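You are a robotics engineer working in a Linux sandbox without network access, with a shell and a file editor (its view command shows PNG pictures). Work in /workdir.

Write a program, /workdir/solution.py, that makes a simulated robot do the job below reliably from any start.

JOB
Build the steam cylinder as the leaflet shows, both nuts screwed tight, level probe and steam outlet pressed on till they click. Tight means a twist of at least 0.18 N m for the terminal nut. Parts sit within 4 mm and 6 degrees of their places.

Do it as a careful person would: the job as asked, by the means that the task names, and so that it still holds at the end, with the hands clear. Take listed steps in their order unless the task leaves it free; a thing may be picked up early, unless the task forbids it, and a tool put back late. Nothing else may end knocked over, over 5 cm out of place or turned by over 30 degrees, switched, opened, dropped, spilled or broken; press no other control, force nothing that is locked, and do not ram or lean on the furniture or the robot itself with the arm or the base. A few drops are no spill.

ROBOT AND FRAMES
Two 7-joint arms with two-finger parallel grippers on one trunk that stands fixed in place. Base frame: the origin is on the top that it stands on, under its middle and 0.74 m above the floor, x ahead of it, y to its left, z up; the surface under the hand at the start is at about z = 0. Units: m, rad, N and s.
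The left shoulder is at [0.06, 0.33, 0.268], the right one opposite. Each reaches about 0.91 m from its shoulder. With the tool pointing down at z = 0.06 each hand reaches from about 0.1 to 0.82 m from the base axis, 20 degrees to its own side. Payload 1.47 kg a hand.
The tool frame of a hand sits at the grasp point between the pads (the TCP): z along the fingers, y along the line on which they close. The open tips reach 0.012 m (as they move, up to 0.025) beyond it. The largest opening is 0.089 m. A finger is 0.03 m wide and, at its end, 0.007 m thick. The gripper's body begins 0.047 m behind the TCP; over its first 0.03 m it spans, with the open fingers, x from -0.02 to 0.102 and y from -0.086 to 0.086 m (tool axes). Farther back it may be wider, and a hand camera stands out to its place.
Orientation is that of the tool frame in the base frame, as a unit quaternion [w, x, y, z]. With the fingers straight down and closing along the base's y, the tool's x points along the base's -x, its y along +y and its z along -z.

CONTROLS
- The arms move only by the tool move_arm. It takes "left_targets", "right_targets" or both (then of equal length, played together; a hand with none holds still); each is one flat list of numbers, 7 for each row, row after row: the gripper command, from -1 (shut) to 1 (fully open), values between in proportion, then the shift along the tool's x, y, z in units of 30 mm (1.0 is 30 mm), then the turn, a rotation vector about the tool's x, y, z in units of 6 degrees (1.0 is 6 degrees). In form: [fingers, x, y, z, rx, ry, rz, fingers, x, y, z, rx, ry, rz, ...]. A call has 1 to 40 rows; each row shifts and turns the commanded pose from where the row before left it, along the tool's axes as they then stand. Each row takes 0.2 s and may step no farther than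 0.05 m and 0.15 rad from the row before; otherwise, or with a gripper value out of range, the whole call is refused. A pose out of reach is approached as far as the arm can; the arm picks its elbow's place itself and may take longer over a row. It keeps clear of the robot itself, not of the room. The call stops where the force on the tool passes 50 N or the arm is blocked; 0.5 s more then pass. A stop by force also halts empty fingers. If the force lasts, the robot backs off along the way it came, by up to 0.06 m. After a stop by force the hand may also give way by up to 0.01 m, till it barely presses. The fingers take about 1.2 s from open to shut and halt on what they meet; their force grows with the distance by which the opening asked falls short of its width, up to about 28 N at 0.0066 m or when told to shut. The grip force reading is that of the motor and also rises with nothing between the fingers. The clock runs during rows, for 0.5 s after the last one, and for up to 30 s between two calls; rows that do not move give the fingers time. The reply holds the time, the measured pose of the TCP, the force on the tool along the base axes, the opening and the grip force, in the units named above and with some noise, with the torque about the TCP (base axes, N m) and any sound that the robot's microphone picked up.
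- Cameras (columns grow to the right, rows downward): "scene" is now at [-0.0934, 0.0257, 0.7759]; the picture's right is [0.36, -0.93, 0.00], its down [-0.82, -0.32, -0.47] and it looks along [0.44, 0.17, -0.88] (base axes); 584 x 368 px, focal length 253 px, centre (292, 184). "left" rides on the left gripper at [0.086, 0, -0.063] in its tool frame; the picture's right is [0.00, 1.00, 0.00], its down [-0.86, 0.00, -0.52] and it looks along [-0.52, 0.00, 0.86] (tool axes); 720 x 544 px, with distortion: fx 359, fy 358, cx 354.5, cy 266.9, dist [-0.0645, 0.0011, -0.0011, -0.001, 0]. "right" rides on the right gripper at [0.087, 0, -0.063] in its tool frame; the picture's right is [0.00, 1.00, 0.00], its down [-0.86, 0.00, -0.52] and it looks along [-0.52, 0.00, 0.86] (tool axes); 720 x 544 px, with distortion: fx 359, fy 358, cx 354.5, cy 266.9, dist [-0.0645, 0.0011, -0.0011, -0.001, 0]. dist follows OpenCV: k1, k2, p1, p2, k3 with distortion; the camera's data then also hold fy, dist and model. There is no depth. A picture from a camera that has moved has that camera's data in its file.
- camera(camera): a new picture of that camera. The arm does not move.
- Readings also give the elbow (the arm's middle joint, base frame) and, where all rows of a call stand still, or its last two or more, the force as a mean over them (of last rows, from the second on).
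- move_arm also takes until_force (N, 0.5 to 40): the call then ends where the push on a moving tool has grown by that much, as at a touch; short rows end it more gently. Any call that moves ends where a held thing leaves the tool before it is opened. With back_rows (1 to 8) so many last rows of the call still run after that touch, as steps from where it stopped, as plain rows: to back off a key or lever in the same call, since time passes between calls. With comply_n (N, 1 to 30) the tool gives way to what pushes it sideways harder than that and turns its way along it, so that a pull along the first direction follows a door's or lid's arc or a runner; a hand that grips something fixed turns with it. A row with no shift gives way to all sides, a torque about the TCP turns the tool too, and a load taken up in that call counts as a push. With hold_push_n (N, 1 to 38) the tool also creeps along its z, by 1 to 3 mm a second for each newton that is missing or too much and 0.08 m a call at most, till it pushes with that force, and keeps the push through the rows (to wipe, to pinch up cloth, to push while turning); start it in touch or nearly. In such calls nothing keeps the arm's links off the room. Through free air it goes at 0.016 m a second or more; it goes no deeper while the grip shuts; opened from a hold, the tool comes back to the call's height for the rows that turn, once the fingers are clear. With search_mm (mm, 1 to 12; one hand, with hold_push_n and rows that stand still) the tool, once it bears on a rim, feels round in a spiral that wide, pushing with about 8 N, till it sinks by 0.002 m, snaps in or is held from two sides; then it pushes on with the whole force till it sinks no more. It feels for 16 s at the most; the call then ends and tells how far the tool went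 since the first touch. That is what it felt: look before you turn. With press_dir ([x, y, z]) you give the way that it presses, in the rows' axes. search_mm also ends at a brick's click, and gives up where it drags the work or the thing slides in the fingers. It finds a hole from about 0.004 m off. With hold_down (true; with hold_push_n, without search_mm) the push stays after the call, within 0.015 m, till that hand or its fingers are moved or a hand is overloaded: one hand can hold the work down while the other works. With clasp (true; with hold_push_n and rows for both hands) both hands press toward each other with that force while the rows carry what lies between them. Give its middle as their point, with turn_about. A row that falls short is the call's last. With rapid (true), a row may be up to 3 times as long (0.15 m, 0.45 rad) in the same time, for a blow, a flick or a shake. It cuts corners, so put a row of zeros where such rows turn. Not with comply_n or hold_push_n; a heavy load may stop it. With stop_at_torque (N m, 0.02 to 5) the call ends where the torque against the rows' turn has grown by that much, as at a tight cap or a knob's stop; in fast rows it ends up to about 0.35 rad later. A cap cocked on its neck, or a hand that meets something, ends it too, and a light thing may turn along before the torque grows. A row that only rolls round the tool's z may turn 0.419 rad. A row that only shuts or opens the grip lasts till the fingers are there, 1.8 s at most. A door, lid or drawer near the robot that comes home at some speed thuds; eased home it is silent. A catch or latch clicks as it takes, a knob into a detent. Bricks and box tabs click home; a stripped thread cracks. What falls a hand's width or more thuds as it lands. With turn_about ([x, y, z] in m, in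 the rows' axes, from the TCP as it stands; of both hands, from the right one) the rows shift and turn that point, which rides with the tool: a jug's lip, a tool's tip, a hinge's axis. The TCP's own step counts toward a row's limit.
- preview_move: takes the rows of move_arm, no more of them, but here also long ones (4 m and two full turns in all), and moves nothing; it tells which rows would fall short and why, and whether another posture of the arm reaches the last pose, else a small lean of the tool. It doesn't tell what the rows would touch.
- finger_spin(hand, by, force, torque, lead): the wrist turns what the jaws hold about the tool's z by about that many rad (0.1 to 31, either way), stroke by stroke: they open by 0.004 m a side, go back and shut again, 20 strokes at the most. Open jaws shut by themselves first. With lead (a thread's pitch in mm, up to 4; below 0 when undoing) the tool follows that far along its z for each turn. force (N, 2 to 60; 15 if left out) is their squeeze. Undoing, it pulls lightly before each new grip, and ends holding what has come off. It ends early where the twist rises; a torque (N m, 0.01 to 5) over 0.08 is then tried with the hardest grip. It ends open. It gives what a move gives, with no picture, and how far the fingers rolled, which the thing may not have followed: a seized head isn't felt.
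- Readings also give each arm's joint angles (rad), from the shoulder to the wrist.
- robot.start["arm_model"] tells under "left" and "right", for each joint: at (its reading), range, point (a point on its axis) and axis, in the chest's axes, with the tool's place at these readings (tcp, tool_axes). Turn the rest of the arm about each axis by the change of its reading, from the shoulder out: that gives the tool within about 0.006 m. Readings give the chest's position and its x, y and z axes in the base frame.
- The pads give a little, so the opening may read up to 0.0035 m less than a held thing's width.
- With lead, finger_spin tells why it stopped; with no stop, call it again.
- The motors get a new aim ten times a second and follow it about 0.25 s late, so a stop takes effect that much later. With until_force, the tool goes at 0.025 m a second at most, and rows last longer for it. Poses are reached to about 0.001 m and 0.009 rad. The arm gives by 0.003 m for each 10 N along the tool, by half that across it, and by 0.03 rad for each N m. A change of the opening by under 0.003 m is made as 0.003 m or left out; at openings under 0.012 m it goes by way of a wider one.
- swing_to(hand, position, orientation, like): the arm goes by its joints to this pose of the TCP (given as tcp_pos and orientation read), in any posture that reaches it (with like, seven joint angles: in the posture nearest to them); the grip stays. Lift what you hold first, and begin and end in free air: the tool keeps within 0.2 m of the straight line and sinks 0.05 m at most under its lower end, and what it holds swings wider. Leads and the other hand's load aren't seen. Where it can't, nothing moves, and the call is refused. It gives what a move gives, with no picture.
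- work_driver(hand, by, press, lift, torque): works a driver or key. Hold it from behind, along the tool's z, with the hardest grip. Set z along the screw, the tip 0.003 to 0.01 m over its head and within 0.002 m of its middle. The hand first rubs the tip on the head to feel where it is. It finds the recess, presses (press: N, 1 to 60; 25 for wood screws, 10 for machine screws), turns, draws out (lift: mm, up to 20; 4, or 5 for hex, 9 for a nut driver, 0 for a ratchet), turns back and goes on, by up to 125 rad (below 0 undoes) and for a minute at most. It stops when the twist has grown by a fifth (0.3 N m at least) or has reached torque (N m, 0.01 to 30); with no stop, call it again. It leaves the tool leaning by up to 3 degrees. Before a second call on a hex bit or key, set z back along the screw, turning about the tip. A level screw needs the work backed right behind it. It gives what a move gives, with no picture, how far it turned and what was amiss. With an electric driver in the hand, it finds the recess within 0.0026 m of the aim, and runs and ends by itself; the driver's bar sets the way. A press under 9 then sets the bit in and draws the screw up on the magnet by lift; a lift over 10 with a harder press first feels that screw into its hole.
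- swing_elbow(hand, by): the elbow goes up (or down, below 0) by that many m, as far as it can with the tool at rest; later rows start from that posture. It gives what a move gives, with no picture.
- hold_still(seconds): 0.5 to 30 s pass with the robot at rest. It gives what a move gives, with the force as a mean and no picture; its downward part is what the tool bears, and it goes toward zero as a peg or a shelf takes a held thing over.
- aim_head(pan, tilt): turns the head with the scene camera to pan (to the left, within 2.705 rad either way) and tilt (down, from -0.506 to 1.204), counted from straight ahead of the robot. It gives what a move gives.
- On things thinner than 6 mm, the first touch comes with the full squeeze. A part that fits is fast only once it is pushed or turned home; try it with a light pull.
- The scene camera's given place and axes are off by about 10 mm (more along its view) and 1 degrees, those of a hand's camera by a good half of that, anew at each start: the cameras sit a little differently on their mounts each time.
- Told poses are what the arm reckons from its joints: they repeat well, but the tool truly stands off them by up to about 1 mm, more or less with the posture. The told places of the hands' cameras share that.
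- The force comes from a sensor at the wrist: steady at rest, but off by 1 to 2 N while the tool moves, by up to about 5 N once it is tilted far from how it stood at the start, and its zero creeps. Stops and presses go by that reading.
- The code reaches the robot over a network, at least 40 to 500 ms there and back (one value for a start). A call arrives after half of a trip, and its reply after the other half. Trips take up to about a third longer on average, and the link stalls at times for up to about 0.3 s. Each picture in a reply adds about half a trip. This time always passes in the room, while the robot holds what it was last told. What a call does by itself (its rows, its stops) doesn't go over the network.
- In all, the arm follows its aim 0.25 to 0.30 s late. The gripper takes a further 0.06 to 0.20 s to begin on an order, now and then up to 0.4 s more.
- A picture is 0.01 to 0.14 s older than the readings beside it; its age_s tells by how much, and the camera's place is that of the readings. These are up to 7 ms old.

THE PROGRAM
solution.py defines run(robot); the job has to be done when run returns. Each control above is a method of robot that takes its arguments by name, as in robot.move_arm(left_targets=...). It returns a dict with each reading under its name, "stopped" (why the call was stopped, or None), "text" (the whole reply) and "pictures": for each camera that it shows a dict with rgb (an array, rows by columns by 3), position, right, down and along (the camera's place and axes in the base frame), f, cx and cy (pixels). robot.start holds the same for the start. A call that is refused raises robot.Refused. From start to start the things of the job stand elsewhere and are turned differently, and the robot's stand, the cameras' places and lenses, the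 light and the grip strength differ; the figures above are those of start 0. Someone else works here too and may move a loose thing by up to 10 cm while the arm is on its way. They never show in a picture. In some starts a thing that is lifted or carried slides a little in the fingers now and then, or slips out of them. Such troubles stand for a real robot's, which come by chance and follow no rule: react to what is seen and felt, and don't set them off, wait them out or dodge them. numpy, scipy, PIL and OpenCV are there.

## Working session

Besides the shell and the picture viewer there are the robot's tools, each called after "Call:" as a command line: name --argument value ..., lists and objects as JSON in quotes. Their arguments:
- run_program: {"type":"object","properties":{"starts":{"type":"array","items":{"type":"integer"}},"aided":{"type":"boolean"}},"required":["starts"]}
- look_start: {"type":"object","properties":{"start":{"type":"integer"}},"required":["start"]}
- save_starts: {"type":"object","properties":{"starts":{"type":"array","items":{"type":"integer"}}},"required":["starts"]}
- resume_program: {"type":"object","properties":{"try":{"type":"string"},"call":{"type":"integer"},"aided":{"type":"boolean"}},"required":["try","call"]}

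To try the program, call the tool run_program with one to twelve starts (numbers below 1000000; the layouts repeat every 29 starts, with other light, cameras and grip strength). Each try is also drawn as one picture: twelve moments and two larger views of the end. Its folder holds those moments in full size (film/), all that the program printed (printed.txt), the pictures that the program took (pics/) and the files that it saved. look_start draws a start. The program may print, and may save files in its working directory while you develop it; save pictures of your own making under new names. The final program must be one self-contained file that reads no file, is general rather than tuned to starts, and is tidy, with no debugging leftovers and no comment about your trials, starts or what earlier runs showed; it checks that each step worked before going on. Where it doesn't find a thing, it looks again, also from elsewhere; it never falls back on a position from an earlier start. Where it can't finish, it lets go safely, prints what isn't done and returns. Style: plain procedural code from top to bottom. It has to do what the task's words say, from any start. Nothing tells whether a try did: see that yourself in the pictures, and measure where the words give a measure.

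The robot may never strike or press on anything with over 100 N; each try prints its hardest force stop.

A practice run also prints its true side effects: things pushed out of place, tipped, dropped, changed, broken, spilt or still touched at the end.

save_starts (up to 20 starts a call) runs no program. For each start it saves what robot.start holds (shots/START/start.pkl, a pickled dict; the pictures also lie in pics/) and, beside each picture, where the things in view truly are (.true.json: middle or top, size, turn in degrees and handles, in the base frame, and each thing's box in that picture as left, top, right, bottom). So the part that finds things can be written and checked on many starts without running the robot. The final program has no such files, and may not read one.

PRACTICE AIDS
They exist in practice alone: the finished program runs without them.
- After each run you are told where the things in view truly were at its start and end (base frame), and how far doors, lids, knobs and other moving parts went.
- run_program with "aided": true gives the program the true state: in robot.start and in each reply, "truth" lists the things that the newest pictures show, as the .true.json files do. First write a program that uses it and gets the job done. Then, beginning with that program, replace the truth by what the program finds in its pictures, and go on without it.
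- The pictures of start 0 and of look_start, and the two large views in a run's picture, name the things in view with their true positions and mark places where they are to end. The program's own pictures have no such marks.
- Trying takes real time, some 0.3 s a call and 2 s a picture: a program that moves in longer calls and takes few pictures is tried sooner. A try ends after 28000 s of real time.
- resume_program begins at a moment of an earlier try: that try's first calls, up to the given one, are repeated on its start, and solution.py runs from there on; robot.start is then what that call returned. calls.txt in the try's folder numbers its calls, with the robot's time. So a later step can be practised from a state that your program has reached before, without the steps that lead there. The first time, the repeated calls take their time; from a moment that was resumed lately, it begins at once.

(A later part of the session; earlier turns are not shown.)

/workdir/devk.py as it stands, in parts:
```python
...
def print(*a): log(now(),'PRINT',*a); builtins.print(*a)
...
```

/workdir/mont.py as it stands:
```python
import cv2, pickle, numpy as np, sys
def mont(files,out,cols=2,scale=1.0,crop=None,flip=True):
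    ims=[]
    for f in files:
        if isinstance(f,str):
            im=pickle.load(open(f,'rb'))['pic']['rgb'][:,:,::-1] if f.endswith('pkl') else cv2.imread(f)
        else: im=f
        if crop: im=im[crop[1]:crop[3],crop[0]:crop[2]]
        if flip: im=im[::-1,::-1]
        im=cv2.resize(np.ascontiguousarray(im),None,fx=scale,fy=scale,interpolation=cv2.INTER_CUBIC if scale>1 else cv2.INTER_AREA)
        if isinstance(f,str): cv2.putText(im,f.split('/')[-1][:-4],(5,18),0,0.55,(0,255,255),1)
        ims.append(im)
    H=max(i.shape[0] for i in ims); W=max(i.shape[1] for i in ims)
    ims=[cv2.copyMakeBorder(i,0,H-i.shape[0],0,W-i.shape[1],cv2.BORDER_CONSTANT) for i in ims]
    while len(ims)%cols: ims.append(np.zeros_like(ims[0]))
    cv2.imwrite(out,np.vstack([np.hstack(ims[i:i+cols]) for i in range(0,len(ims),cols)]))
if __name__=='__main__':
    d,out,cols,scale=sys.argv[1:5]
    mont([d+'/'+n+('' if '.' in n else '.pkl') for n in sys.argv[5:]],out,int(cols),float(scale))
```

```bash
cd /workdir && grep -n "STEP 8" runs/023_start88/log.txt | head -1; awk '/STEP 8/{f=1} f' runs/023_start88/log.txt | cut -c1-330 | head -120
```

```text
87: 652.4   45 #351 STEP 8 nut
 652.4   45 #351 STEP 8 nut
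 669.0   46 #360   identify v69,70 0.55 nut [286.5, -209.4, 19.3] t0.0 h0 ERR [0.5, -1.4, 0.3] true t0 y-99
 669.0   46 #360   grasp right y-155 l0 [286.5, -209.4, 40.8] w 0.0256 open 0.0396 pad [0.0, 0.0, 19.8]
 678.0   46 #365   follow v71 0.49 d [-0.1, -0.3, -0.0] nut [286.4, -209.7, 19.0] t0.0 h0 ERR [0.4, -1.7, 0.0] true t0 y-99
 687.3   46 #369   DROP nut 4.3 s after pick at [286.4, -209.7, 40.8] now [286.5, -209.5, 288.6] move_arm True
 687.3   46 #369 PRINT Trying again: the right hand was stopped: stopped in row 8 (right hand): the held thing left the tool; the commanded pose is now the measured one
 687.3   46 #369 STEP 8 nut
 697.0   47 #376   review v72,73 [356.1, 128.1, 0.1] 0.1  [[0.355, 0.13, 0.081]]
 697.0   47 #376   seated v72,73 0.07 None
 717.1   55 #386   leads nut ['0.63 [289.9, -210.1, 21.7]', '0.23 [307.0, -276.1, 20.9]', '0.22 [173.8, 95.8, 11.1]']
 738.1   55 #393   identify v78,79 0.55 nut [289.5, -209.7, 19.3] t0.0 h0 ERR [0.5, -1.7, 0.3] true t0 y-144
 752.7   57 #401   identify v80,81 0.47 nut [174.9, 96.4, 12.8] t90.0 h165 ERR [0.9, -1.6, -0.2] true t90 y75
 752.7   57 #401 stock 4 of 4 o[200, -137] t101 p[306, -274] t90 n[289, -210] t0 n[173, 97] t90
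 767.5   57 #409   identify v82,83 0.56 nut [289.3, -209.6, 18.7] t0.0 h0 ERR [0.3, -1.6, -0.3] true t0 y-144
 767.5   58 #409   grasp right y-159 l0 [289.3, -209.6, 40.8] w 0.0256 open 0.0396 pad [0.0, 0.0, 19.8]
 776.3   58 #414   follow v84 0.50 d [-0.3, -0.3, 0.0] nut [289.0, -209.9, 19.0] t0.0 h0 ERR [-0.0, -1.9, 0.0] true t0 y-144
 792.1   58 #422   grip v85 0.37 d [-0.0, 1.0, -2.9] [0.0, 0.0, 0.2] w 0.0253 nut [356.8, 178.0, 214.8] t0.2 h-123 ERR [1.8, -1.0, 1.8] true t0 y-108 PRIOR  [0.7, -0.9, -0.4] 
 792.1   58 #422   review v85 [355.9, 127.6, 0.4] 0.2  [[0.355, 0.13, 0.081]]
 798.7   58 #427   sink True dz 1.5 F [-1.0, -1.0, 5.2]
 811.8   59 #435   review v86,87 [356.2, 127.9, 0.6] 0.2  [[0.355, 0.13, 0.081]]
 811.8   59 #435   seated v86,87 0.56 dz 7.7 nut [356.7, 177.8, 181.7] t1.8 h0 ERR [1.7, -1.2, 1.7] true t0 y-107
 811.8   59 #435   grasp left y-132 l0 [356.9, 177.8, 200.5] w None open 0.0396 pad 
 815.5   59 #438   follow v88 0.51 d [-0.6, 0.7, 0.0] nut [356.3, 178.6, 181.7] t0.0 h0 ERR [1.3, -0.4, 1.7] true t0 y-107
     873.2   59 #440 finge l  p [356.0, 179.5, 196.9] y88 l-0 q [59, -29, -30, 146, -16, 60, -51] F [-0.5, -0.4, -0.5] w 0.0389 fingers rolled: 14.992 | strokes: 6
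     931.5   59 #442 finge l  p [356.2, 179.2, 194.4] y88 l0 q [59, -29, -30, 146, -16, 60, -51] F [-0.2, -0.2, -1.1] w 0.0384 fingers rolled: 14.992 | strokes: 6
     965.3   59 #444 finge l  p [356.3, 179.9, 192.9] y20 l0 q [65, -30, -35, 146, -19, 61, -116] F [-0.8, -0.5, -0.6] w 0.0384 fingers rolled: 7.138 | strokes: 4 | stopped: the twist at the wrist rose to the torque asked for
 977.0   60 #452   review v89,90 [356.1, 128.7, 0.5] 0.1  [[0.355, 0.13, 0.081]]
 977.0   60 #452   seated v89,90 0.60 dz 1.9 nut [357.0, 179.0, 175.9] t1.1 h0 ERR [2.0, -1.0, 1.9] true t0 y-111
 977.0   60 #452 STEP 9 nut
 994.9   61 #461   identify v91,92 0.45 nut [174.7, 96.6, 13.0] t90.0 h165 ERR [0.7, -1.4, -0.0] true t90 y75
 994.9   72 #461   grasp left y-195 l0 [167.9, 92.4, 34.4] w 0.0256 open 0.0396 pad [0.0, 0.0, 22.4]
1019.7   72 #467   follow v93 0.41 d [-0.0, -0.3, 0.0] nut [174.7, 96.3, 12.8] t90.0 h165 ERR [0.7, -1.7, -0.2] true t90 y75
1024.7   72 #469   lay down at [439.7, -237.5, 24.8] t90
1029.7   72 #471   NOSWING left [448.5, -228.7, 294.2] y45 l0
1029.7   72 #471   NOSWING left [448.5, -228.7, 264.2] y45 l0
1035.5   73 #474   grip v94 0.27 d [-0.0, -0.8, -1.5] [-0.0, -0.0, -0.9] w 0.026 nut [445.5, -233.5, 56.5] t90.0 h46 ERR [-0.5, -3.5, 2.5] true t90 y129 PRIOR  [-0.7, -2.4, 2.0] 
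1041.2   73 #477   PREVIEW left [447.9, -228.1, 285.0] y44 l0 left hand would fall short: row 6 (row 6: the arm is stretched; short by 0.024 m and 0.0 rad; no clear posture reaches the last pose from here; it does with the tool turned by [-0.192, -0.175, 0.0] rad about the base axes)
1046.1   73 #479   PREVIEW left [447.9, -228.1, 285.0] y44 l0 left hand would fall short: row 1 (row 1: the arm is stretched; short by 0.024 m and 0.0 rad; no clear posture reaches the last pose from here; it does with the tool turned by [-0.192, -0.175, 0.0] rad about the base axes)
1060.1   73 #487   identify v95,96 0.42 nut [447.3, -233.4, 25.1] t90.0 h44 ERR [0.3, -1.4, 0.1] true t90 y134
1060.1   74 #487   grasp right y44 l-68 [459.9, -221.4, 39.6] w 0.0256 open 0.0396 pad [-8.0, 0.0, 19.8]
1072.3   74 #492   follow v97 0.43 d [1.4, 0.1, 0.0] nut [448.7, -233.3, 24.8] t90.0 h44 ERR [1.7, -1.3, -0.2] true t90 y134
1077.3   74 #494   lay down at [446.0, -231.2, 12.0] t0
1081.5   74 #496   DROP nut 4.2 s after pick at [461.3, -221.3, 39.6] now [461.8, -220.9, 285.3] move_arm True
1081.5   74 #496 PRINT Trying again: the right hand was stopped: stopped in row 8 (right hand): the held thing left the tool; the commanded pose is now the measured one
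1081.5   74 #496 STEP 9 nut
1096.4   74 #504   review v98,99 [355.9, 129.1, -0.0] 0.1  [[0.355, 0.13, 0.081]]
1096.4   74 #504   seated v98,99 0.06 None
1133.6   80 #521   identify v104,105 0.38 nut [428.0, -239.5, 17.0] t0.0 h-0 ERR [1.0, -1.5, -2.0] true t180 y-152
1133.6   80 #521 stock 3 of 3 o[200, -137] t101 p[306, -274] t90 n[428, -240] t0
1147.4   81 #529   identify v106,107 0.40 nut [427.9, -239.6, 19.3] t180.0 h180 ERR [0.9, -1.6, 0.3] true t180 y-152
1147.4   86 #529   grasp right y38 l-68 [439.2, -230.9, 37.6] w 0.0256 open 0.0396 pad [-11.0, 0.0, 19.8]
1165.0   87 #534   follow v108 0.35 d [0.7, 0.2, -0.0] nut [428.6, -239.5, 19.0] t180.0 h180 ERR [1.6, -1.5, 0.0] true t180 y-152
1170.0   87 #536   lay down at [232.5, -80.2, 24.8] t90
1174.0   87 #538   DROP nut 4.0 s after pick at [439.9, -230.8, 37.6] now [439.5, -231.1, 248.0] move_arm True
1174.0   87 #538 PRINT Trying again: the right hand was stopped: stopped in row 7 (right hand): the held thing left the tool; the commanded pose is now the measured one
1174.0   87 #538 STEP 9 nut
1187.7   87 #546   review v109,110 [355.9, 129.1, -0.4] 0.1  [[0.355, 0.13, 0.081]]
1187.7   87 #546   seated v109,110 0.06 None
1225.9   93 #563   identify v115,116 0.40 nut [424.5, -239.3, 19.1] t180.0 h180 ERR [0.5, -1.3, 0.1] true t180 y-166
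1225.9   93 #563 stock 3 of 3 o[200, -137] t101 p[306, -274] t90 n[425, -239] t180
1239.7   94 #571   identify v117,118 0.38 nut [424.6, -239.6, 19.0] t180.0 h180 ERR [0.6, -1.6, -0.0] true t180 y-166
1239.7  100 #571   grasp right y37 l-68 [435.9, -230.9, 37.6] w 0.0256 open 0.0396 pad [-11.0, 0.0, 19.8]
1258.0  100 #576   follow v119 0.36 d [1.1, 0.3, -0.0] nut [425.7, -239.2, 19.0] t180.0 h180 ERR [1.7, -1.2, 0.0] true t180 y-166
1262.9  100 #578   lay down at [232.5, -80.2, 24.8] t90
1267.1  100 #580   DROP nut 4.2 s after pick at [437.0, -230.6, 37.6] now [437.1, -229.8, 256.9] move_arm True
1267.1  100 #580 PRINT Trying again: the right hand was stopped: stopped in row 8 (right hand): the held thing left the tool; the commanded pose is now the measured one
1267.1  100 #580 STEP 9 nut
1280.5  101 #588   review v120,121 [355.7, 129.2, -0.2] 0.1  [[0.355, 0.13, 0.081]]
1280.5  101 #588   seated v120,121 0.06 None
1319.8  107 #605   identify v126,127 0.39 nut [428.7, -240.4, 17.3] t0.0 h-0 ERR [0.7, -1.4, -1.7] true t180 y-155
1319.8  107 #605 stock 3 of 3 o[200, -136] t101 p[306, -274] t90 n[429, -240] t0
1333.5  107 #613   identify v128,129 0.41 nut [428.8, -240.2, 17.2] t0.0 h0 ERR [0.8, -1.2, -1.8] true t180 y-155
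1333.5  107 #613   grasp right y-154 l0 [428.8, -240.2, 40.8] w 0.0256 open 0.0396 pad [0.0, 0.0, 19.8]
1342.2  107 #618   follow v130 0.34 d [1.9, 0.1, -0.0] nut [430.7, -240.1, 19.0] t0.0 h0 ERR [2.7, -1.1, 0.0] true t180 y-155
1357.6  108 #626   grip v131 0.26 d [-0.0, 0.9, -0.3] [0.1, 0.0, 0.1] w 0.026 nut [356.2, 79.0, 212.3] t0.3 h-119 ERR [2.2, 1.0, -0.7] true t180 y-121 PRIOR  [1.5, 1.6, 0.0] 
1357.6  108 #626   review v131 [355.7, 129.0, 0.8] -0.0  [[0.355, 0.13, 0.081]]
    1369.9  108 #632 move_ r {'hold_push_n': 8, 'search_mm': 4} p [356.4, 82.1, 194.8] y-119 l0 q [49, 9, 6, 111, -1, 60, -6] F [-0.4, -0.1, 1.9] w 0.026 the right tool went since the first touch: [0.0013, 0.0017, -0.017] | stopped in row 1 (right hand): it sank and bears again, or is held from two sides; the commanded pose is n
1370.8  108 #633   sink True dz -7.5 F [-0.3, -0.1, 1.3]
1384.5  108 #641   review v132,133 [355.7, 129.3, 0.0] -0.1  [[0.355, 0.13, 0.081]]
1384.5  108 #641   seated v132,133 0.53 dz -2.2 nut [356.8, 79.1, 171.8] t1.8 h-0 ERR [1.8, -1.9, -2.2] true t180 y-121
1384.5  108 #641   grasp left y-145 l0 [357.0, 79.0, 190.6] w None open 0.0396 pad 
1389.2  109 #645   follow v134 0.41 d [-0.3, 1.1, 0.0] nut [356.7, 80.1, 171.8] t0.0 h-0 ERR [1.7, -0.9, -2.2] true t180 y-121
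    1446.1  109 #647 finge l  p [355.7, 81.0, 189.0] y75 l0 q [36, -14, 5, 138, 1, 55, -65] F [-0.7, -0.5, -0.6] w 0.0389 fingers rolled: 14.992 | strokes: 6
    1504.1  109 #649 finge l  p [354.5, 80.2, 188.8] y75 l-0 q [31, -14, 9, 138, 3, 55, -67] F [-1.0, -0.5, -0.3] w 0.0389 fingers rolled: 14.992 | strokes: 6
    1561.7  109 #651 finge l  p [355.1, 81.5, 184.7] y75 l0 q [29, -13, 11, 138, 3, 55, -67] F [-1.2, -0.6, 0.0] w 0.038 fingers rolled: 14.992 | strokes: 6
    1619.6  109 #653 finge l  p [355.2, 80.7, 183.7] y75 l0 q [28, -13, 11, 138, 3, 55, -67] F [-1.2, -0.5, -0.2] w 0.0384 fingers rolled: 14.992 | strokes: 6
    1677.5  109 #655 finge l  p [356.7, 80.9, 183.9] y75 l1 q [28, -13, 11, 138, 2, 55, -67] F [-0.8, -0.1, -0.1] w 0.0384 fingers rolled: 14.992 | strokes: 6
1686.9  109 #659 PRINT Trying again: the nut did not get tight
1686.9  109 #659 STEP 9 nut
1693.9  109 #664   review v135,136 [355.9, 129.0, -0.1] -0.3  [[0.355, 0.13, 0.081]]
1693.9  109 #664   seated v135,136 0.55 dz -2.2 nut [357.4, 80.0, 171.8] t1.1 h-0 ERR [1.4, -2.0, -2.2] true t180 y-96
1734.1  115 #683   identify v141,142 0.42 probe [291.3, -265.5, 20.7] t90.0 h-27 ERR [0.3, -1.5, 0.7] true t90 y64
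1734.1  115 #683 stock 2 of 2 o[200, -137] t101 p[307, -273] t90
1734.1  115 #683   grasp left y-145 l0 [357.5, 80.0, 190.7] w None open 0.0396 pad 
1745.0  115 #689   follow v143 0.41 d [-0.6, 1.1, 0.0] nut [356.9, 81.1, 171.8] t0.0 h-0 ERR [0.9, -0.9, -2.2] true t180 y-96
    1801.9  115 #691 finge l  p [356.6, 80.6, 189.2] y75 l0 q [35, -13, 6, 138, 1, 55, -65] F [-0.8, -0.4, 0.1] w 0.0384 fingers rolled: 14.992 | strokes: 6
    1859.9  115 #693 finge l  p [356.5, 80.9, 187.3] y76 l0 q [30, -13, 10, 137, 2, 56, -66] F [-0.8, -0.5, 0.1] w 0.0389 fingers rolled: 14.992 | strokes: 6
    1917.9  115 #695 finge l  p [356.0, 82.5, 185.2] y74 l0 q [29, -13, 11, 138, 3, 55, -68] F [-0.7, -0.3, 0.0] w 0.0384 fingers rolled: 14.992 | strokes: 6
    1975.8  115 #697 finge l  p [356.1, 80.6, 182.2] y75 l-1 q [29, -13, 11, 139, 3, 54, -67] F [-0.8, -0.2, 0.2] w 0.038 fingers rolled: 14.992 | strokes: 6
    2033.7  115 #699 finge l  p [356.5, 81.8, 183.0] y75 l0 q [28, -13, 12, 138, 3, 55, -67] F [-0.7, -0.7, 0.0] w 0.0384 fingers rolled: 14.992 | strokes: 6
2043.0  115 #703 PRINT Stopped: the nut did not get tight
2046.0  115 #704 PRINT Not done: nut, probe, outlet
```

```bash
cd /workdir && for d in runs/02[0-3]_start*; do echo "== $d"; grep -h "DROP\|l-68\|l-45\|PRINT" $d/log.txt | cut -c1-170; done 2>/dev/null | grep -v "w 0.016 \|w 0.0228 " | head -150
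```

```text
== runs/020_start0
== runs/020_start2
== runs/020_start6
== runs/020_start9
== runs/021_start0
 754.3   40 #369 PRINT Trying again: the washer cannot be brought to its place in this grip
1384.4   56 #534 PRINT Trying again: the nut did not get tight
1501.4   72 #589 PRINT Trying again: the nut was not found
1634.2   87 #651 PRINT Trying again: the nut was not found
1752.5  101 #705 PRINT Stopped: the nut was not found
1759.0  101 #707 PRINT Not done: nut, probe, outlet
== runs/021_start2
1472.5   60 #641 PRINT The steam cylinder is built.
== runs/021_start6
 385.6   27 #178 PRINT Trying again: the bar cannot be brought to its place in this grip
 392.3   27 #181 PRINT Stopped: the left hand was stopped: stopped in row 5 (left hand): the held thing left the tool; the commanded pose is now the measured one
 400.5   27 #185 PRINT Not done: bar, gasket, lid, washer, washer, nut, nut, probe, outlet
== runs/021_start9
1610.8   61 #610 PRINT The steam cylinder is built.
== runs/022_start59
== runs/022_start62
 388.0   31 #192 PRINT Trying again: the bar has slipped
 598.7   49 #300 PRINT Trying again: the lid is no longer where it was
== runs/022_start65
 192.9   32 #78 PRINT Trying again: the left hand was stopped: stopped in row 9 (left hand): the held thing left the tool; the commanded pose is now the measured one
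 314.1   49 #128   grasp right y45 l-45 [490.3, -137.6, 41.5] w 0.030199999999999998 open 0.0442 pad [-4.0, 0.0, 16.4]
== runs/022_start68
 374.2   24 #163 PRINT Trying again: the electrode does not go into its place
 744.6   51 #333 PRINT Trying again: the left hand was stopped: stopped in row 4 (left hand): the held thing left the tool; the commanded pose is now the measured one
 838.3   65 #372 PRINT Trying again: the lid is no longer where it was
== runs/022_start69
 306.5   31 #169 PRINT Trying again: the bar has slipped
 510.3   54 #269 PRINT Trying again: the left hand was stopped: stopped in row 5 (left hand): the held thing left the tool; the commanded pose is now the measured one
 640.8   70 #341 PRINT Trying again: the lid is no longer where it was
 728.3   81 #382 PRINT Trying again: the left hand was stopped: stopped (left hand): the held thing left the tool; the commanded pose is now the measured one
1007.1  100 #537 PRINT Trying again: the nut does not sit in its place
1219.1  172 #615 PRINT Trying again: no way was found to grip the nut
1419.4  245 #685   grasp left y4 l-45 [181.8, -273.1, 36.1] w 0.0256 open 0.0396 pad [-8.0, 0.0, 19.8]
1427.2  245 #686 PRINT Trying again: no way was found to grip the nut
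1722.5  321 #807   grasp right y44 l-68 [457.9, -264.2, 39.6] w 0.0256 open 0.0396 pad [-8.0, 0.0, 19.8]
== runs/022_start74
== runs/023_start103
1398.9   72 #639 PRINT The steam cylinder is built.
== runs/023_start106
 940.7  120 #434   grasp right y44 l-68 [452.8, -169.0, 39.6] w 0.0256 open 0.0396 pad [-8.0, 0.0, 19.8]
1424.6  140 #619   NOSWING right [465.5, -158.0, 283.3] y44 l-68
1501.1  142 #665 PRINT The steam cylinder is built.
== runs/023_start112
 327.4   30 #177   DROP bar 12.5 s after pick at [225.6, 121.5, 47.2] now [446.1, -122.9, 127.8] move_arm True
 327.4   30 #177 PRINT Trying again: the right hand was stopped: stopped in row 7 (right hand): the held thing left the tool; the commanded pose is now the measured one
 972.8   71 #460   grasp right y45 l-68 [458.7, -169.4, 39.6] w 0.0256 open 0.0396 pad [-8.0, 0.0, 19.8]
1271.8   78 #552 PRINT Trying again: the left hand cannot get out of the way
1486.7   95 #672   NOSWING right [468.5, -159.2, 283.3] y45 l-68
1563.2   97 #718 PRINT The steam cylinder is built.
== runs/023_start114
1202.7   56 #539   NOSWING right [132.1, 73.2, 283.3] y76 l-68
1202.7   56 #539   NOSWING right [132.1, 73.2, 253.3] y76 l-68
1202.7   56 #539   NOSWING right [132.1, 73.2, 228.3] y76 l-68
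1283.4   66 #569   NOSWING right [466.0, -160.1, 283.3] y45 l-68
1354.9   67 #611 PRINT The steam cylinder is built.
== runs/023_start88
 687.3   46 #369   DROP nut 4.3 s after pick at [286.4, -209.7, 40.8] now [286.5, -209.5, 288.6] move_arm True
 687.3   46 #369 PRINT Trying again: the right hand was stopped: stopped in row 8 (right hand): the held thing left the tool; the commanded pose is now the measured one
1060.1   74 #487   grasp right y44 l-68 [459.9, -221.4, 39.6] w 0.0256 open 0.0396 pad [-8.0, 0.0, 19.8]
1081.5   74 #496   DROP nut 4.2 s after pick at [461.3, -221.3, 39.6] now [461.8, -220.9, 285.3] move_arm True
1081.5   74 #496 PRINT Trying again: the right hand was stopped: stopped in row 8 (right hand): the held thing left the tool; the commanded pose is now the measured one
1147.4   86 #529   grasp right y38 l-68 [439.2, -230.9, 37.6] w 0.0256 open 0.0396 pad [-11.0, 0.0, 19.8]
1174.0   87 #538   DROP nut 4.0 s after pick at [439.9, -230.8, 37.6] now [439.5, -231.1, 248.0] move_arm True
1174.0   87 #538 PRINT Trying again: the right hand was stopped: stopped in row 7 (right hand): the held thing left the tool; the commanded pose is now the measured one
1239.7  100 #571   grasp right y37 l-68 [435.9, -230.9, 37.6] w 0.0256 open 0.0396 pad [-11.0, 0.0, 19.8]
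1267.1  100 #580   DROP nut 4.2 s after pick at [437.0, -230.6, 37.6] now [437.1, -229.8, 256.9] move_arm True
1267.1  100 #580 PRINT Trying again: the right hand was stopped: stopped in row 8 (right hand): the held thing left the tool; the commanded pose is now the measured one
1686.9  109 #659 PRINT Trying again: the nut did not get tight
2043.0  115 #703 PRINT Stopped: the nut did not get tight
2046.0  115 #704 PRINT Not done: nut, probe, outlet
== runs/023_start90
1108.4   66 #459 PRINT Trying again: no way was found to grip the probe
1189.0   89 #490 PRINT Trying again: no way was found to grip the probe
1267.2  114 #520 PRINT Trying again: no way was found to grip the probe
1348.3  137 #550 PRINT Trying again: no way was found to grip the probe
1428.0  161 #580 PRINT Stopped: no way was found to grip the probe
1452.0  161 #582 PRINT Not done: probe, outlet
== runs/023_start91
1111.7   61 #431   grasp right y-176 l-68 [432.2, -129.6, 37.6] w 0.0256 open 0.0396 pad [-11.0, 0.0, 19.8]
1176.4   63 #457   grasp right y-261 l-68 [231.1, 47.8, 39.6] w 0.0256 open 0.0396 pad [-8.0, 0.0, 19.8]
1180.2   63 #458   NOSWING right [231.1, 47.8, 283.3] y-261 l-68
1180.2   63 #458   NOSWING right [231.1, 47.8, 253.3] y-261 l-68
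1180.2   63 #458   NOSWING right [231.1, 47.8, 228.3] y-261 l-68
1210.8   69 #468   DROP nut 10.3 s after pick at [233.3, 32.3, 44.6] now [444.8, -128.5, 74.4] move_arm False
1210.8   69 #468 PRINT Trying again: the right hand was stopped: stopped in row 9 (right hand): the held thing left the tool; the commanded pose is now the measured one
1286.6   84 #501   grasp left y36 l-68 [461.5, -107.7, 37.6] w 0.0256 open 0.0396 pad [-11.0, 0.0, 19.8]
1329.5   85 #513   DROP nut 11.5 s after pick at [462.4, -107.8, 37.6] now [407.6, 431.0, 131.7] move_arm True
1329.5   85 #513 PRINT Trying again: the left hand was stopped: stopped in row 7 (left hand): the held thing left the tool; the commanded pose is now the measured one
1990.7  117 #756 PRINT The steam cylinder is built.
== runs/023_start92
1412.8   55 #596 PRINT The steam cylinder is built.
== runs/023_start94
 204.3   38 #96   grasp right y45 l-45 [470.4, -152.1, 41.5] w 0.030199999999999998 open 0.0442 pad [-4.0, 0.0, 16.4]
1472.6   83 #619   NOSWING right [465.7, -158.5, 283.3] y44 l-68
1560.7   85 #670 PRINT The steam cylinder is built.
== runs/023_start97
1743.7  139 #661 PRINT The steam cylinder is built.
== runs/023_start98
 535.9   41 #290 PRINT Trying again: the washer was not found
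 715.8   55 #380 PRINT Trying again: the washer was not found
 977.8   69 #512 PRINT Trying again: the washer was not found
1372.1  128 #633   DROP nut 1.8 s after pick at [178.4, -271.6, 36.3] now [179.4, -272.2, 57.5] move_arm False
1372.1  128 #633 PRINT Trying again: the nut has slipped
1535.2  186 #695   grasp right y46 l-68 [460.5, -263.0, 39.6] w 0.0256 open 0.0396 pad [-8.0, 0.0, 19.8]
1556.9  187 #704   DROP nut 4.1 s after pick at [460.9, -262.4, 39.6] now [461.0, -261.4, 252.3] move_arm True
1556.9  187 #704 PRINT Trying again: the right hand was stopped: stopped in row 7 (right hand): the held thing left the tool; the commanded pose is now the measured one
1966.7  195 #779 PRINT Trying again: the nut did not get tight
2316.8  199 #823 PRINT Trying again: the nut did not get tight
2664.8  204 #866 PRINT Stopped: the nut did not get tight
2667.9  204 #867 PRINT Not done: nut, probe, outlet
== runs/023_start99
 375.2   31 #189 PRINT Trying again: the bar is no longer where it was
1082.9   81 #456   DROP nut 3.9 s after pick at [157.0, -159.5, 30.3] now [157.0, -159.3, 159.7] move_arm False
1082.9   81 #456 PRINT Trying again: the left hand was stopped: stopped in row 4 (left hand): the held thing left the tool; the commanded pose is now the measured one
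1237.3  118 #513   grasp left y49 l-68 [454.1, -167.1, 37.6] w 0.0256 open 0.0396 pad [-11.0, 0.0, 19.8]
1304.8  119 #540   grasp left y-260 l-68 [402.4, 420.1, 39.6] w 0.0256 open 0.0396 pad [-8.0, 0.0, 19.8]
1846.3  142 #731   NOSWING right [470.5, -156.8, 283.3] y45 l-68
1861.5  143 #737   PREVIEW right [471.0, -156.6, 286.2] y45 l-68 right hand would fall short: row 7 (row 7: the arm is stretched; short by 0.009 m and 0.0 rad; no clear p
1955.4  144 #781 PRINT The steam cylinder is built.
```

```bash
cd /workdir && grep -n "#36[5-9] \|#49[2-6] \|#53[4-8] \|#57[6-9] \|#580 " runs/023_start88/calls.log | cut -c1-330; echo; grep "#70[0-4] \|#63[0-3] " runs/023_start98/calls.log | cut -c1-330; echo; grep "#46[2-8] " runs/023_start91/calls.log | cut -c1-300
```

```text
365: 678.0   46 #365 camera right
366: 681.5   46 #366 move_ r {'until_force': 4} p [286.5, -209.1, 40.0] y-155 l0 q [27, -17, 2, 172, 1, 25, 3] F [0.0, 0.0, 1.2] w 0.0396 
367: 683.0   46 #367 move_ r  p [286.6, -209.1, 40.1] y-155 l-0 q [27, -17, 2, 172, 1, 25, 3] F [0.2, 0.0, 1.3] w 0.026 
368: 685.1   46 #368 move_ r {'until_force': 15} p [286.0, -209.6, 70.4] y-155 l0 q [27, -25, 2, 171, 1, 35, 3] F [-0.3, 0.3, 0.0] w 0.026 
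369: 687.3   46 #369 move_ r  p [286.5, -209.5, 288.6] y-155 l-0 q [27, -45, 1, 144, 0, 81, 3] F [-0.3, 0.1, 0.6] w 0.0 heard: thud | stopped in row 8 (right hand): the held thing left the tool; the commanded pose is now the measured one
492:1072.3   74 #492 camera right
493:1075.8   74 #493 move_ r {'until_force': 4} p [462.0, -221.5, 39.1] y44 l-68 q [26, 62, 0, 68, -18, 116, 165] F [-4.0, 2.1, -0.6] w 0.04 
494:1077.3   74 #494 move_ r  p [461.9, -220.6, 38.7] y44 l-68 q [26, 62, 0, 68, -18, 116, 165] F [-4.0, 2.3, -0.5] w 0.0253 
495:1079.4   74 #495 move_ r {'until_force': 15} p [461.7, -220.7, 68.6] y44 l-68 q [26, 58, 0, 69, -18, 118, 164] F [-4.2, 2.1, -1.0] w 0.0253 
496:1081.5   74 #496 move_ r  p [461.8, -220.9, 285.3] y44 l-68 q [28, 44, -2, 59, -24, 141, 153] F [-3.8, 2.3, 0.1] w 0.0 heard: thud | stopped in row 8 (right hand): the held thing left the tool; the commanded pose is now the measured one
534:1165.0   86 #534 camera right
535:1168.5   87 #535 move_ r {'until_force': 4} p [439.4, -231.1, 35.4] y38 l-68 q [24, 58, -1, 75, -14, 113, 169] F [-4.1, 2.0, -0.8] w 0.0396 
536:1170.0   87 #536 move_ r  p [439.4, -231.1, 35.4] y38 l-68 q [24, 59, -1, 75, -14, 113, 169] F [-3.5, 1.6, -0.3] w 0.0255 
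537:1172.0   87 #537 move_ r {'until_force': 15} p [439.1, -231.2, 65.7] y38 l-68 q [25, 55, -1, 76, -14, 116, 168] F [-3.8, 1.9, -0.7] w 0.0255 
538:1174.0   87 #538 move_ r  p [439.5, -231.1, 248.0] y38 l-68 q [26, 41, -2, 70, -17, 135, 162] F [-3.8, 2.4, -0.8] w 0.0 heard: thud | stopped in row 7 (right hand): the held thing left the tool; the commanded pose is now the measured one
576:1258.0  100 #576 camera right
577:1261.4  100 #577 move_ r {'until_force': 4} p [436.7, -229.8, 36.1] y37 l-68 q [25, 58, -1, 76, -13, 113, 169] F [-4.1, 1.8, -0.6] w 0.0391 
578:1262.9  100 #578 move_ r  p [436.9, -229.6, 36.2] y37 l-68 q [25, 58, -1, 76, -13, 113, 169] F [-4.0, 2.1, -0.2] w 0.0255 
579:1265.2  100 #579 move_ r {'until_force': 15} p [436.9, -230.3, 66.7] y37 l-68 q [25, 54, -1, 77, -13, 115, 168] F [-4.2, 2.0, -1.0] w 0.0255 
580:1267.1  100 #580 move_ r  p [437.1, -229.8, 256.9] y37 l-68 q [26, 39, -2, 70, -17, 136, 162] F [-3.8, 1.2, -0.5] w 0.0 heard: thud | stopped in row 8 (right hand): the held thing left the tool; the commanded pose is now the measured one

1365.2  127 #630 camera right
1368.8  128 #631 move_ r {'until_force': 4} p [178.9, -272.3, 35.7] y-179 l33 q [13, -13, 1, 169, 9, 56, 6] F [0.1, -0.1, 0.0] w 0.0393 
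1370.3  128 #632 move_ r  p [178.9, -272.3, 35.7] y-179 l33 q [13, -13, 1, 169, 9, 56, 6] F [-0.2, -0.1, 0.2] w 0.0253 
1372.1  128 #633 move_ r {'until_force': 15} p [179.4, -272.2, 57.5] y-179 l33 q [13, -18, 1, 168, 9, 63, 7] F [-0.2, 0.0, -0.4] w 0.0 stopped in row 5 (right hand): the held thing left the tool; the commanded pose is now the measured one
1547.7  186 #700 camera right
1551.3  187 #701 move_ r {'until_force': 4} p [461.7, -262.3, 38.2] y46 l-68 q [25, 57, -3, 77, -21, 110, 162] F [0.3, -0.3, 0.2] w 0.0393 
1552.8  187 #702 move_ r  p [461.8, -262.2, 38.4] y45 l-68 q [25, 57, -3, 77, -21, 110, 162] F [0.1, 0.1, 0.4] w 0.0253 
1555.0  187 #703 move_ r {'until_force': 15} p [461.4, -262.3, 68.6] y46 l-68 q [24, 54, -1, 79, -22, 112, 162] F [0.4, -0.3, -0.5] w 0.0253 
1556.9  187 #704 move_ r  p [461.0, -261.4, 252.3] y46 l-68 q [27, 38, -4, 74, -25, 131, 152] F [0.4, 0.1, 0.5] w 0.0 heard: thud | stopped in row 7 (right hand): the held thing left the tool; the commanded pose is now the measured one

1194.5   69 #462 camera right
1199.0   69 #463 move_ r {'until_force': 4} p [233.2, 32.5, 43.4] y-81 l0 q [60, 8, 4, 143, -1, 29, -33] F [-1.2, 0.0, -0.3] w 0.0397 stops so far: 1, the hardest at 50 N
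1200.5   69 #464 move_ r  p [233.4, 32.6, 43.7] y-81 l-0 q [60, 8, 4, 143, -1, 29, -33] F [-0.9, 0.0, -0.1] w 0.0259 stops so far: 1, the hardest at 50 N
1203.4   69 #465 move_ r {'until_force': 15} p [233.3, 32.4, 73.9] y-81 l-0 q [60, 3, 5, 142, 0, 35, -34] F [-0.9, 0.1, -1.0] w 0.0259 stops so far: 1, the hardest at 50 N
1205.9   69 #466 move_ r  p [233.5, 32.2, 291.8] y-81 l-0 q [62, -15, 2, 122, 1, 73, -35] F [-1.2, -0.3, -1.0] w 0.0259 stops so far: 1, the hardest at 50 N
1207.8   69 #467 swing r  p [445.5, -130.3, 291.0] y-135 l-0 q [28, -9, -1, 116, 0, 73, -18] F [-1.0, -0.2, -0.7] w 0.0259 stops so far: 1, the hardest at 50 N
1210.8   69 #468 move_ r  p [444.8, -128.5, 74.4] y-135 l-0 q [27, 8, 0, 136, 0, 36, -17] F [-0.8, 0.0, -0.3] w 0.0 stops so far: 1, the hardest at 50 N | stopped in row 9 (right hand): the held thing left the tool; the commanded pose is now the measured one
```

```bash
cd /workdir && cat off.py | head -80; ls runs/023_start88 | grep -v "^v[0-9]" | head -40
```

```text
# offline harness
import pickle,glob,time,sys,os
for f in sorted(glob.glob('/workdir/src/*.py')): exec(compile(open(f).read(),f,'exec'))
np.set_printoptions(suppress=True,precision=2,linewidth=170)
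def V(d,n):
    p=pickle.load(open('%s/%s.pkl'%(d,n),'rb')); v=make_view(p.get('hand','right'),p['pic'],p['tool'],p['w']); v['truth']=p['truth']; v['name']=n; return v
def T(d,name): return [t for t in pickle.load(open(d+'/all.pkl','rb')) if name in t['name']]
def mm(p): return (p[:3,3]*1000).round(1)
def overlay(v,bodies,others=[],scale=3,pad=15,crop=True,size=None):
    P=[project(v,apply(inverse(camera_pose(v))@pose,outline(v,s,pose,others)[0])) for s,pose in bodies]; P=np.vstack(P)
    im=v['lens']['rgb'][:,:,::-1]; x0=y0=0
    if crop and len(P):
        x0,y0=np.maximum(P.min(0)-pad,0).astype(int); x1,y1=(P.max(0)+pad).astype(int); im=im[y0:y1,x0:x1]
    if size: scale=size/max(im.shape[:2])
    im=cv2.resize(im,None,fx=scale,fy=scale,interpolation=cv2.INTER_CUBIC)
    im=(255*(im/255.)**.75).astype(np.uint8)
    for u in P-[x0,y0]: cv2.circle(im,tuple(int(round(((k+.5)*scale-.5)*16)) for k in u),16,(255,0,255),-1,cv2.LINE_AA,4)
    return im
from mont import mont
DS=sorted(glob.glob('/workdir/runs/017_*'))
def fitdims(build,par,free,data,reaches=(3,2,2),sig=1.5):
    """data: list of [views,pose,spreads,others,(mount)]; per-item pose is refitted together with the dimensions"""
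    par=dict(par); par0=dict(par)
    def pts(p,sp,eye):
        out=[edges_of(s,sp,eye) for s in build(p) if s['edges']]; return np.vstack([o[0] for o in out]),np.vstack([o[1] for o in out])
    for reach in reaches:
        A=np.eye(len(free))/sig**2*4; b=np.array([(par0[k]-par[k]) for k in free])/sig**2*4; scs=[]
        for it in data:
            views,pose,spreads,others,mount=it; MOUNT.update(mount); solids=build(par)
            sc,pose=refine(views,solids,pose,spreads,others); it[1]=pose; scs.append(sc)
            sp6=np.r_[np.array(spreads[:3])/1000,np.radians(spreads[3:])]; fr=shift(*apply(pose,solids[0]['centre']))
            J=[];g=[];w=[]
            for v in views:
                cam=camera_pose(v); eye=apply(inverse(pose),cam[:3,3]); sp=4*np.linalg.norm(eye-solids[0]['centre'])/359
                P,D=pts(par,sp,eye); ok=in_sight(v,apply(pose,P),[(solids,pose)]+others); tc=inverse(cam)@pose
                u=project(v,apply(tc,P)); al=unit(project(v,apply(tc,P+1e-4*D))-u); n=np.c_[-al[:,1],al[:,0]]
                cols=[]
                for k in free:
                    for e in (1e-4,-1e-4):
                        Q=pts({**par,k:par[k]+e},sp,eye)[0]
                        if Q.shape==P.shape: break
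                    cols.append(((project(v,apply(tc,Q))-u)*n).sum(1)/e)
                for way in np.eye(6): cols.append(((project(v,apply(inverse(cam)@fr@nudge(.01*way*sp6)@inverse(fr)@pose,P))-u)*n).sum(1)/.01)
                gap,tr=nearest_edges(v,u[ok],n[ok],reach); J.append(np.array(cols).T[ok]); g.append(gap); w.append(tr/(1+(gap/(.5*reach))**2))
            J=np.vstack(J);g=np.concatenate(g);w=np.concatenate(w); H=(J.T*w)@J; r=(J.T*w)@g; k=len(free)
            Hi=np.linalg.inv(H[k:,k:]+np.eye(6)); A+=H[:k,:k]-H[:k,k:]@Hi@H[k:,:k]; b+=r[:k]-H[:k,k:]@Hi@r[k:]
        d=np.linalg.solve(A,b)
        for k,x in zip(free,d): par[k]+=x
    print('score %.2f'%np.mean(scs),{k:(round(float(par[k]),2),round(float(s),2)) for k,s in zip(free,np.sqrt(np.diag(np.linalg.inv(A))))})
    return par
def CAL(d): 
    c=pickle.load(open('cal.pkl','rb')); return {h:c[d,h] for h in HANDS}
HH={'strainer':108,'electrode':160,'bar':10,'gasket':5,'lid':24,'washer':5,'nut':14,'probe':56,'outlet':46}
def compare(kind,pose,truth):
    c=apply(pose,[0,0,HH[kind]/2000]); ts=[t for t in truth if kind in t['name']]
    if not ts: return '%s: no truth'%kind,0
    t=min(ts,key=lambda t:np.linalg.norm(c-t['centre'])); e=(c-t['centre'])*1000
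    if t['tilt']>20 and t['tilt']<160: dy=wrapped(heading(pose[:3,2])-t['yaw']-90,180)
    elif kind in('lid','bar','electrode'): dy=wrapped(heading(pose[:3,0])-t['yaw']-(0 if kind=='electrode' else 90),360 if kind=='lid' else 180)
    else: dy=0
    bad=np.linalg.norm(e)>2.5 or abs(tilt(pose)-t['tilt'])>5 or abs(dy)>4
    return '%s e%s tilt %.0f/%d dyaw %.1f'%(kind,e.round(1).tolist(),tilt(pose),t['tilt'],dy),bad
ALLK=['lid','gasket','bar','strainer','electrode','electrode','outlet','probe','washer','washer','nut','nut']
def STATE(d):
    m,w,sc,lo=pickle.load(open('/workdir/st%s.pkl'%d[-2:],'rb')); MOUNT.update(m); WHITE.update(w); SCENE.update(sc); BUILT[:]=SOLIDS['shell']; LOOSE[:]=lo
def W(d,n,state=True):
    """view n of a dev run, with the program's state at that time"""
    if not d.startswith('/') and not d.startswith('runs'): d=glob.glob('/workdir/runs/%s_start%s'%tuple(d.split('.')))[0]
    p=pickle.load(open('%s/v%03d.pkl'%(d,n),'rb')); v=make_view(p['hand'],p['pic'],p['tool'],p['w']); v['truth']=p['truth']; v['n']=n
    if state:
        m,w,sc,b,lo,he=p['state']; MOUNT.update(m); WHITE.update(w); SCENE.update(sc); BUILT[:]=b; LOOSE[:]=lo; HELD.clear(); HELD.update(he)
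    return v
def label(im,t): cv2.putText(im,str(t),(3,14),0,.5,(0,255,255),1); return im
calls.log
calls.txt
film
film.png
log.txt
pics
printed.txt
solution.py
state00.pkl
state01.pkl
state02.pkl
state03.pkl
state04.pkl
state05.pkl
state06.pkl
state07.pkl
state08.pkl
state09.pkl
```

```bash
cd /workdir && python3 - <<'E'
import glob,re
for d in sorted(glob.glob('runs/02[1-3]_start*')):
    out=[]
    try: L=open(d+'/log.txt').read().split('\n')
    except: continue
    for l in L:
        m=re.search(r' grip v\d+ ([\d.]+) d \[([^\]]*)\] \[([^\]]*)\] w \S+ (\w+)',l)
        if m:
            v=[float(x) for x in m.group(2).split(',')]
            s=(v[0]**2+v[2]**2)**.5
            out.append(m.group(4)[0]+('%.0f'%s if s>1.8 else ''))
        if 'DROP' in l or ('PRINT' in l and ('slipped' in l or 'left the tool' in l) and not (out and out[-1]=='X')): out.append('X')
    print(d[5:],' '.join(out))
E
```

```text
021_start0 
021_start2 
021_start6 X
021_start9 
022_start59 
022_start62 X
022_start65 X
022_start68 X
022_start69 X
022_start74 
023_start103 s e e b2 b2 g l w w n n n p p3 o o2
023_start106 s e e b2 b g l w w4 n n n n p p o o
023_start112 s2 e e X b2 g l3 w2 w n n n n2 p p o o
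023_start114 s e e b b2 g l w w3 n2 n p p o2 o
023_start88 s e e b b g l w3 w X n3 n X X X n
023_start90 s e e b3 b g l w w3 n2 n2
023_start91 s e e b b g l w w n3 n n X X n2 p p2 o2 o
023_start92 s e e b b g l w2 w n n p3 p o
023_start94 s s s e e b b g l2 w3 w n n p p o o
023_start97 s e e b b2 g l w w n n3 n p p3 o2 o
023_start98 s e e b3 b g l5 w3 w n X n X n
023_start99 s e e b b g2 l2 w w2 n2 X n n n n p3 p o o
```

```bash
cd /workdir && grep -n "stock" runs/023_start98/log.txt | head -3 | cut -c1-300; awk '/STEP 6/{f=1} f' runs/023_start98/log.txt | cut -c1-260 | head -64
```

```text
4:  82.7   21 #51 stock 12 of 12 e[430, -146] t1 e[431, -81] t1 s[521, -149] t0 l[440, 272] t0 g[270, 272] t0 b[225, 81] t0 o[243, -250] t101 p[260, -323] t90 w[321, -139] t0 w[321, -79] t0 n[208, -62] t0 n[178, -272] t109
81: 700.2   55 #372 stock 5 of 6 o[242, -251] t101 p[259, -323] t90 w[321, -78] t0 n[207, -62] t0 n[178, -272] t110
97: 917.9   68 #478 stock 5 of 6 o[242, -251] t101 p[259, -323] t90 w[321, -79] t0 n[207, -62] t0 n[178, -272] t109
 518.5   41 #281 STEP 6 washer
 535.9   41 #290   identify v55,56 0.18 washer [321.0, -138.6, 23.8] t0.0 h0 ERR [1.0, 1.4, -0.2] true t0 y-90
 535.9   41 #290 PRINT Trying again: the washer was not found
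 535.9   41 #290 STEP 6 washer
 547.8   42 #296   review v57,58 [354.7, 80.8, 0.3] 0.5  [[0.355, 0.08, 0.081]]
 547.8   42 #296   seated v57,58 0.08 None
 584.2   47 #312   identify v63,64 0.17 washer [321.1, -138.6, 24.0] t0.0 h0 ERR [1.1, 1.4, 0.0] true t0 y-90
 598.5   48 #320   identify v65,66 0.31 washer [321.0, -78.5, 24.2] t0.0 h0 ERR [1.0, 1.5, 0.2] true t0 y-90
 618.7   52 #331   leads washer ['0.15 [321.2, -78.4, 23.4]', '0.11 [462.7, -348.8, 14.4]', '0.10 [425.1, -348.9, 14.4]']
 634.9   52 #338   identify v71,72 0.05 washer [466.5, -346.3, 2.3] t0.0 h0 ERR [146.5, -206.3, -21.7] true t0 y-90
 653.5   53 #346   identify v73,74 0.04 washer [414.3, -347.5, 14.4] t0.0 h-0 ERR [94.3, -207.5, -9.6] true t0 y-90
 669.9   54 #357   leads washer ['0.11 [427.4, -349.3, 14.4]', '0.08 [535.5, 353.5, 14.2]']
 686.1   54 #364   identify v79,80 0.04 washer [413.5, -347.6, 14.5] t0.0 h-0 ERR [93.5, -207.6, -9.5] true t0 y-90
 700.2   55 #372   identify v81,82 0.08 washer [534.9, 347.5, 2.5] t0.0 h-0 ERR [214.9, 427.5, -21.5] true t0 y-90
 700.2   55 #372 stock 5 of 6 o[242, -251] t101 p[259, -323] t90 w[321, -78] t0 n[207, -62] t0 n[178, -272] t110
 715.8   55 #380   identify v83,84 0.18 washer [321.1, -78.7, 24.2] t0.0 h0 ERR [1.1, 1.3, 0.2] true t0 y-90
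 715.8   55 #380 PRINT Trying again: the washer was not found
 715.8   55 #380 STEP 6 washer
 727.1   56 #386   review v85,86 [354.9, 80.8, 0.3] 0.6  [[0.355, 0.08, 0.081]]
 727.1   56 #386   seated v85,86 0.06 None
 762.9   60 #402   identify v91,92 0.17 washer [320.7, -138.5, 23.5] t0.0 h0 ERR [0.7, 1.5, -0.5] true t0 y-90
 777.1   60 #410   identify v93,94 0.48 washer [320.7, -78.6, 23.7] t0.0 h0 ERR [0.7, 1.4, -0.3] true t0 y-90
 792.9   61 #418   identify v95,96 0.04 washer [292.9, -347.7, 14.6] t0.0 h0 ERR [-27.1, -207.7, -9.4] true t0 y-90
 813.6   65 #429   leads washer ['0.15 [321.4, -78.7, 23.6]', '0.11 [424.2, -348.7, 14.4]', '0.09 [465.3, -349.0, 14.4]']
 829.9   65 #436   identify v101,102 0.05 washer [424.9, -351.3, 2.4] t0.0 h0 ERR [104.9, -211.3, -21.6] true t0 y-90
 848.4   65 #444   identify v103,104 0.10 washer [469.2, -351.0, 14.1] t0.0 h-0 ERR [149.2, -211.0, -9.9] true t0 y-90
 866.1   66 #455   leads washer ['0.11 [423.8, -348.9, 14.4]', '0.10 [383.8, -348.9, 14.3]', '0.10 [450.0, -349.2, 14.4]']
 881.0   67 #462   identify v109,110 0.05 washer [416.4, -347.7, 14.4] t0.0 h0 ERR [96.4, -207.7, -9.6] true t0 y-90
 899.5   67 #470   identify v111,112 0.04 washer [390.9, -347.3, 14.9] t0.0 h-0 ERR [70.9, -207.3, -9.1] true t0 y-90
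 917.9   68 #478   identify v113,114 0.08 washer [438.3, -351.7, 2.3] t0.0 h-0 ERR [118.3, -211.7, -21.7] true t0 y-90
 917.9   68 #478 stock 5 of 6 o[242, -251] t101 p[259, -323] t90 w[321, -79] t0 n[207, -62] t0 n[178, -272] t109
 932.4   68 #486   identify v115,116 0.57 washer [320.8, -78.5, 23.7] t0.0 h0 ERR [0.8, 1.5, -0.3] true t0 y-90
 932.4   68 #486   grasp right y-147 l0 [320.8, -78.5, 43.8] w 0.024 open 0.0380 pad [0.0, 0.0, 20.4]
 941.7   68 #491   follow v117 0.53 d [-0.2, -0.3, -0.0] washer [320.6, -78.8, 23.5] t0.0 h0 ERR [0.6, 1.2, -0.5] true t0 y-90
 956.0   69 #499   grip v118 0.26 d [-0.0, 0.3, 2.6] [-0.0, -0.0, 0.0] w 0.0232 washer [355.1, 130.5, 205.2] t0.2 h-127 ERR [1.1, 1.5, -3.8] true t0 y-69 PRIOR  [0.4, 1.0, -0.6] 
 956.0   69 #499   review v118 [355.9, 80.7, 0.4] 0.4  [[0.355, 0.08, 0.081]]
 963.4   69 #504   sink True dz -1.5 F [0.2, -0.4, 0.1]
 977.8   69 #512   review v119,120 [355.0, 81.0, 0.2] 0.7  [[0.355, 0.08, 0.081]]
 977.8   69 #512   seated v119,120 0.62 dz -0.3 washer [354.4, 131.4, 164.2] t1.2 h0 ERR [-0.6, 1.4, -0.8] true t0 y-67
 977.8   69 #512 STEP 7 washer
 977.8   69 #512 PRINT Trying again: the washer was not found
 977.8   69 #512 STEP 7 washer
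 983.8   70 #516   review v121,122 [355.0, 81.6, 0.6] 0.5  [[0.355, 0.08, 0.081]]
 983.8   70 #516   seated v121,122 0.06 None
1018.5   74 #533   identify v127,128 0.24 washer [320.9, -138.5, 23.9] t0.0 h0 ERR [0.9, 1.5, -0.1] true t0 y-90
1018.5   77 #533 stock 5 of 5 o[243, -250] t101 p[260, -323] t90 w[321, -139] t0 n[208, -62] t0 n[178, -272] t110
1035.7   78 #541   identify v129,130 0.24 washer [321.1, -138.6, 24.1] t0.0 h0 ERR [1.1, 1.4, 0.1] true t0 y-90
1035.7   78 #541   grasp right y-149 l0 [321.1, -138.6, 43.8] w 0.024 open 0.0380 pad [0.0, 0.0, 20.4]
1044.8   78 #546   follow v131 0.52 d [-0.6, -0.3, -0.0] washer [320.6, -138.9, 23.5] t0.0 h0 ERR [0.6, 1.1, -0.5] true t0 y-90
1058.5   78 #554   grip v132 0.27 d [0.0, 0.4, -0.6] [0.1, 0.0, -0.0] w 0.0232 washer [355.9, 31.2, 209.3] t0.2 h-133 ERR [0.9, 0.2, 0.3] true t0 y-74 PRIOR  [0.5, 0.3, 0.2] 
1058.5   79 #554   review v132 [355.6, 81.2, 0.6] 0.8  [[0.355, 0.08, 0.081]]
1063.5   79 #556   sink True dz -0.5 F [0.0, -0.7, 1.7]
1079.0   79 #564   review v133,134 [354.8, 81.7, 0.4] 0.4  [[0.355, 0.08, 0.081]]
1079.0   79 #564   seated v133,134 0.60 dz 0.2 washer [355.6, 31.8, 164.7] t1.5 h1 ERR [-0.4, 1.8, -0.3] true t0 y-73
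1079.0   79 #564 STEP 8 nut
1091.1   80 #571   identify v135,136 0.52 nut [207.3, -61.8, 18.9] t0.0 h0 ERR [0.3, 1.2, -0.1] true t0 y-117
1091.1   80 #571   grasp left y-249 l0 [207.3, -61.8, 40.8] w 0.0256 open 0.0396 pad [0.0, 0.0, 19.8]
1100.3   80 #576   follow v137 0.51 d [-0.2, 0.6, -0.0] nut [207.1, -61.3, 19.0] t0.0 h0 ERR [0.1, 1.7, 0.0] true t0 y-117
1114.3   81 #584   grip v138 0.54 d [-0.0, -0.8, -0.4] [0.0, 0.0, 0.0] w 0.0253 nut [355.1, 132.0, 213.3] t0.2 h144 ERR [-1.9, 2.0, -0.7] true t0 y-83 PRIOR  [-1.6, 0.7, -0.3] 
1114.3   81 #584   review v138 [354.7, 81.3, 0.6] 0.6  [[0.355, 0.08, 0.081]]
1121.2   81 #589   sink True dz -1.5 F [-0.6, 0.8, 1.0]
1131.4   81 #597   review v139,140 [355.0, 80.9, 0.2] 0.5  [[0.355, 0.08, 0.081]]
1131.4   81 #597   seated v139,140 0.57 dz 7.0 nut [355.3, 130.0, 181.0] t2.1 h1 ERR [0.3, 1.0, 1.0] true t0 y-82
1131.4   81 #597   grasp left y-139 l0 [355.5, 129.9, 199.8] w None open 0.0396 pad 
```

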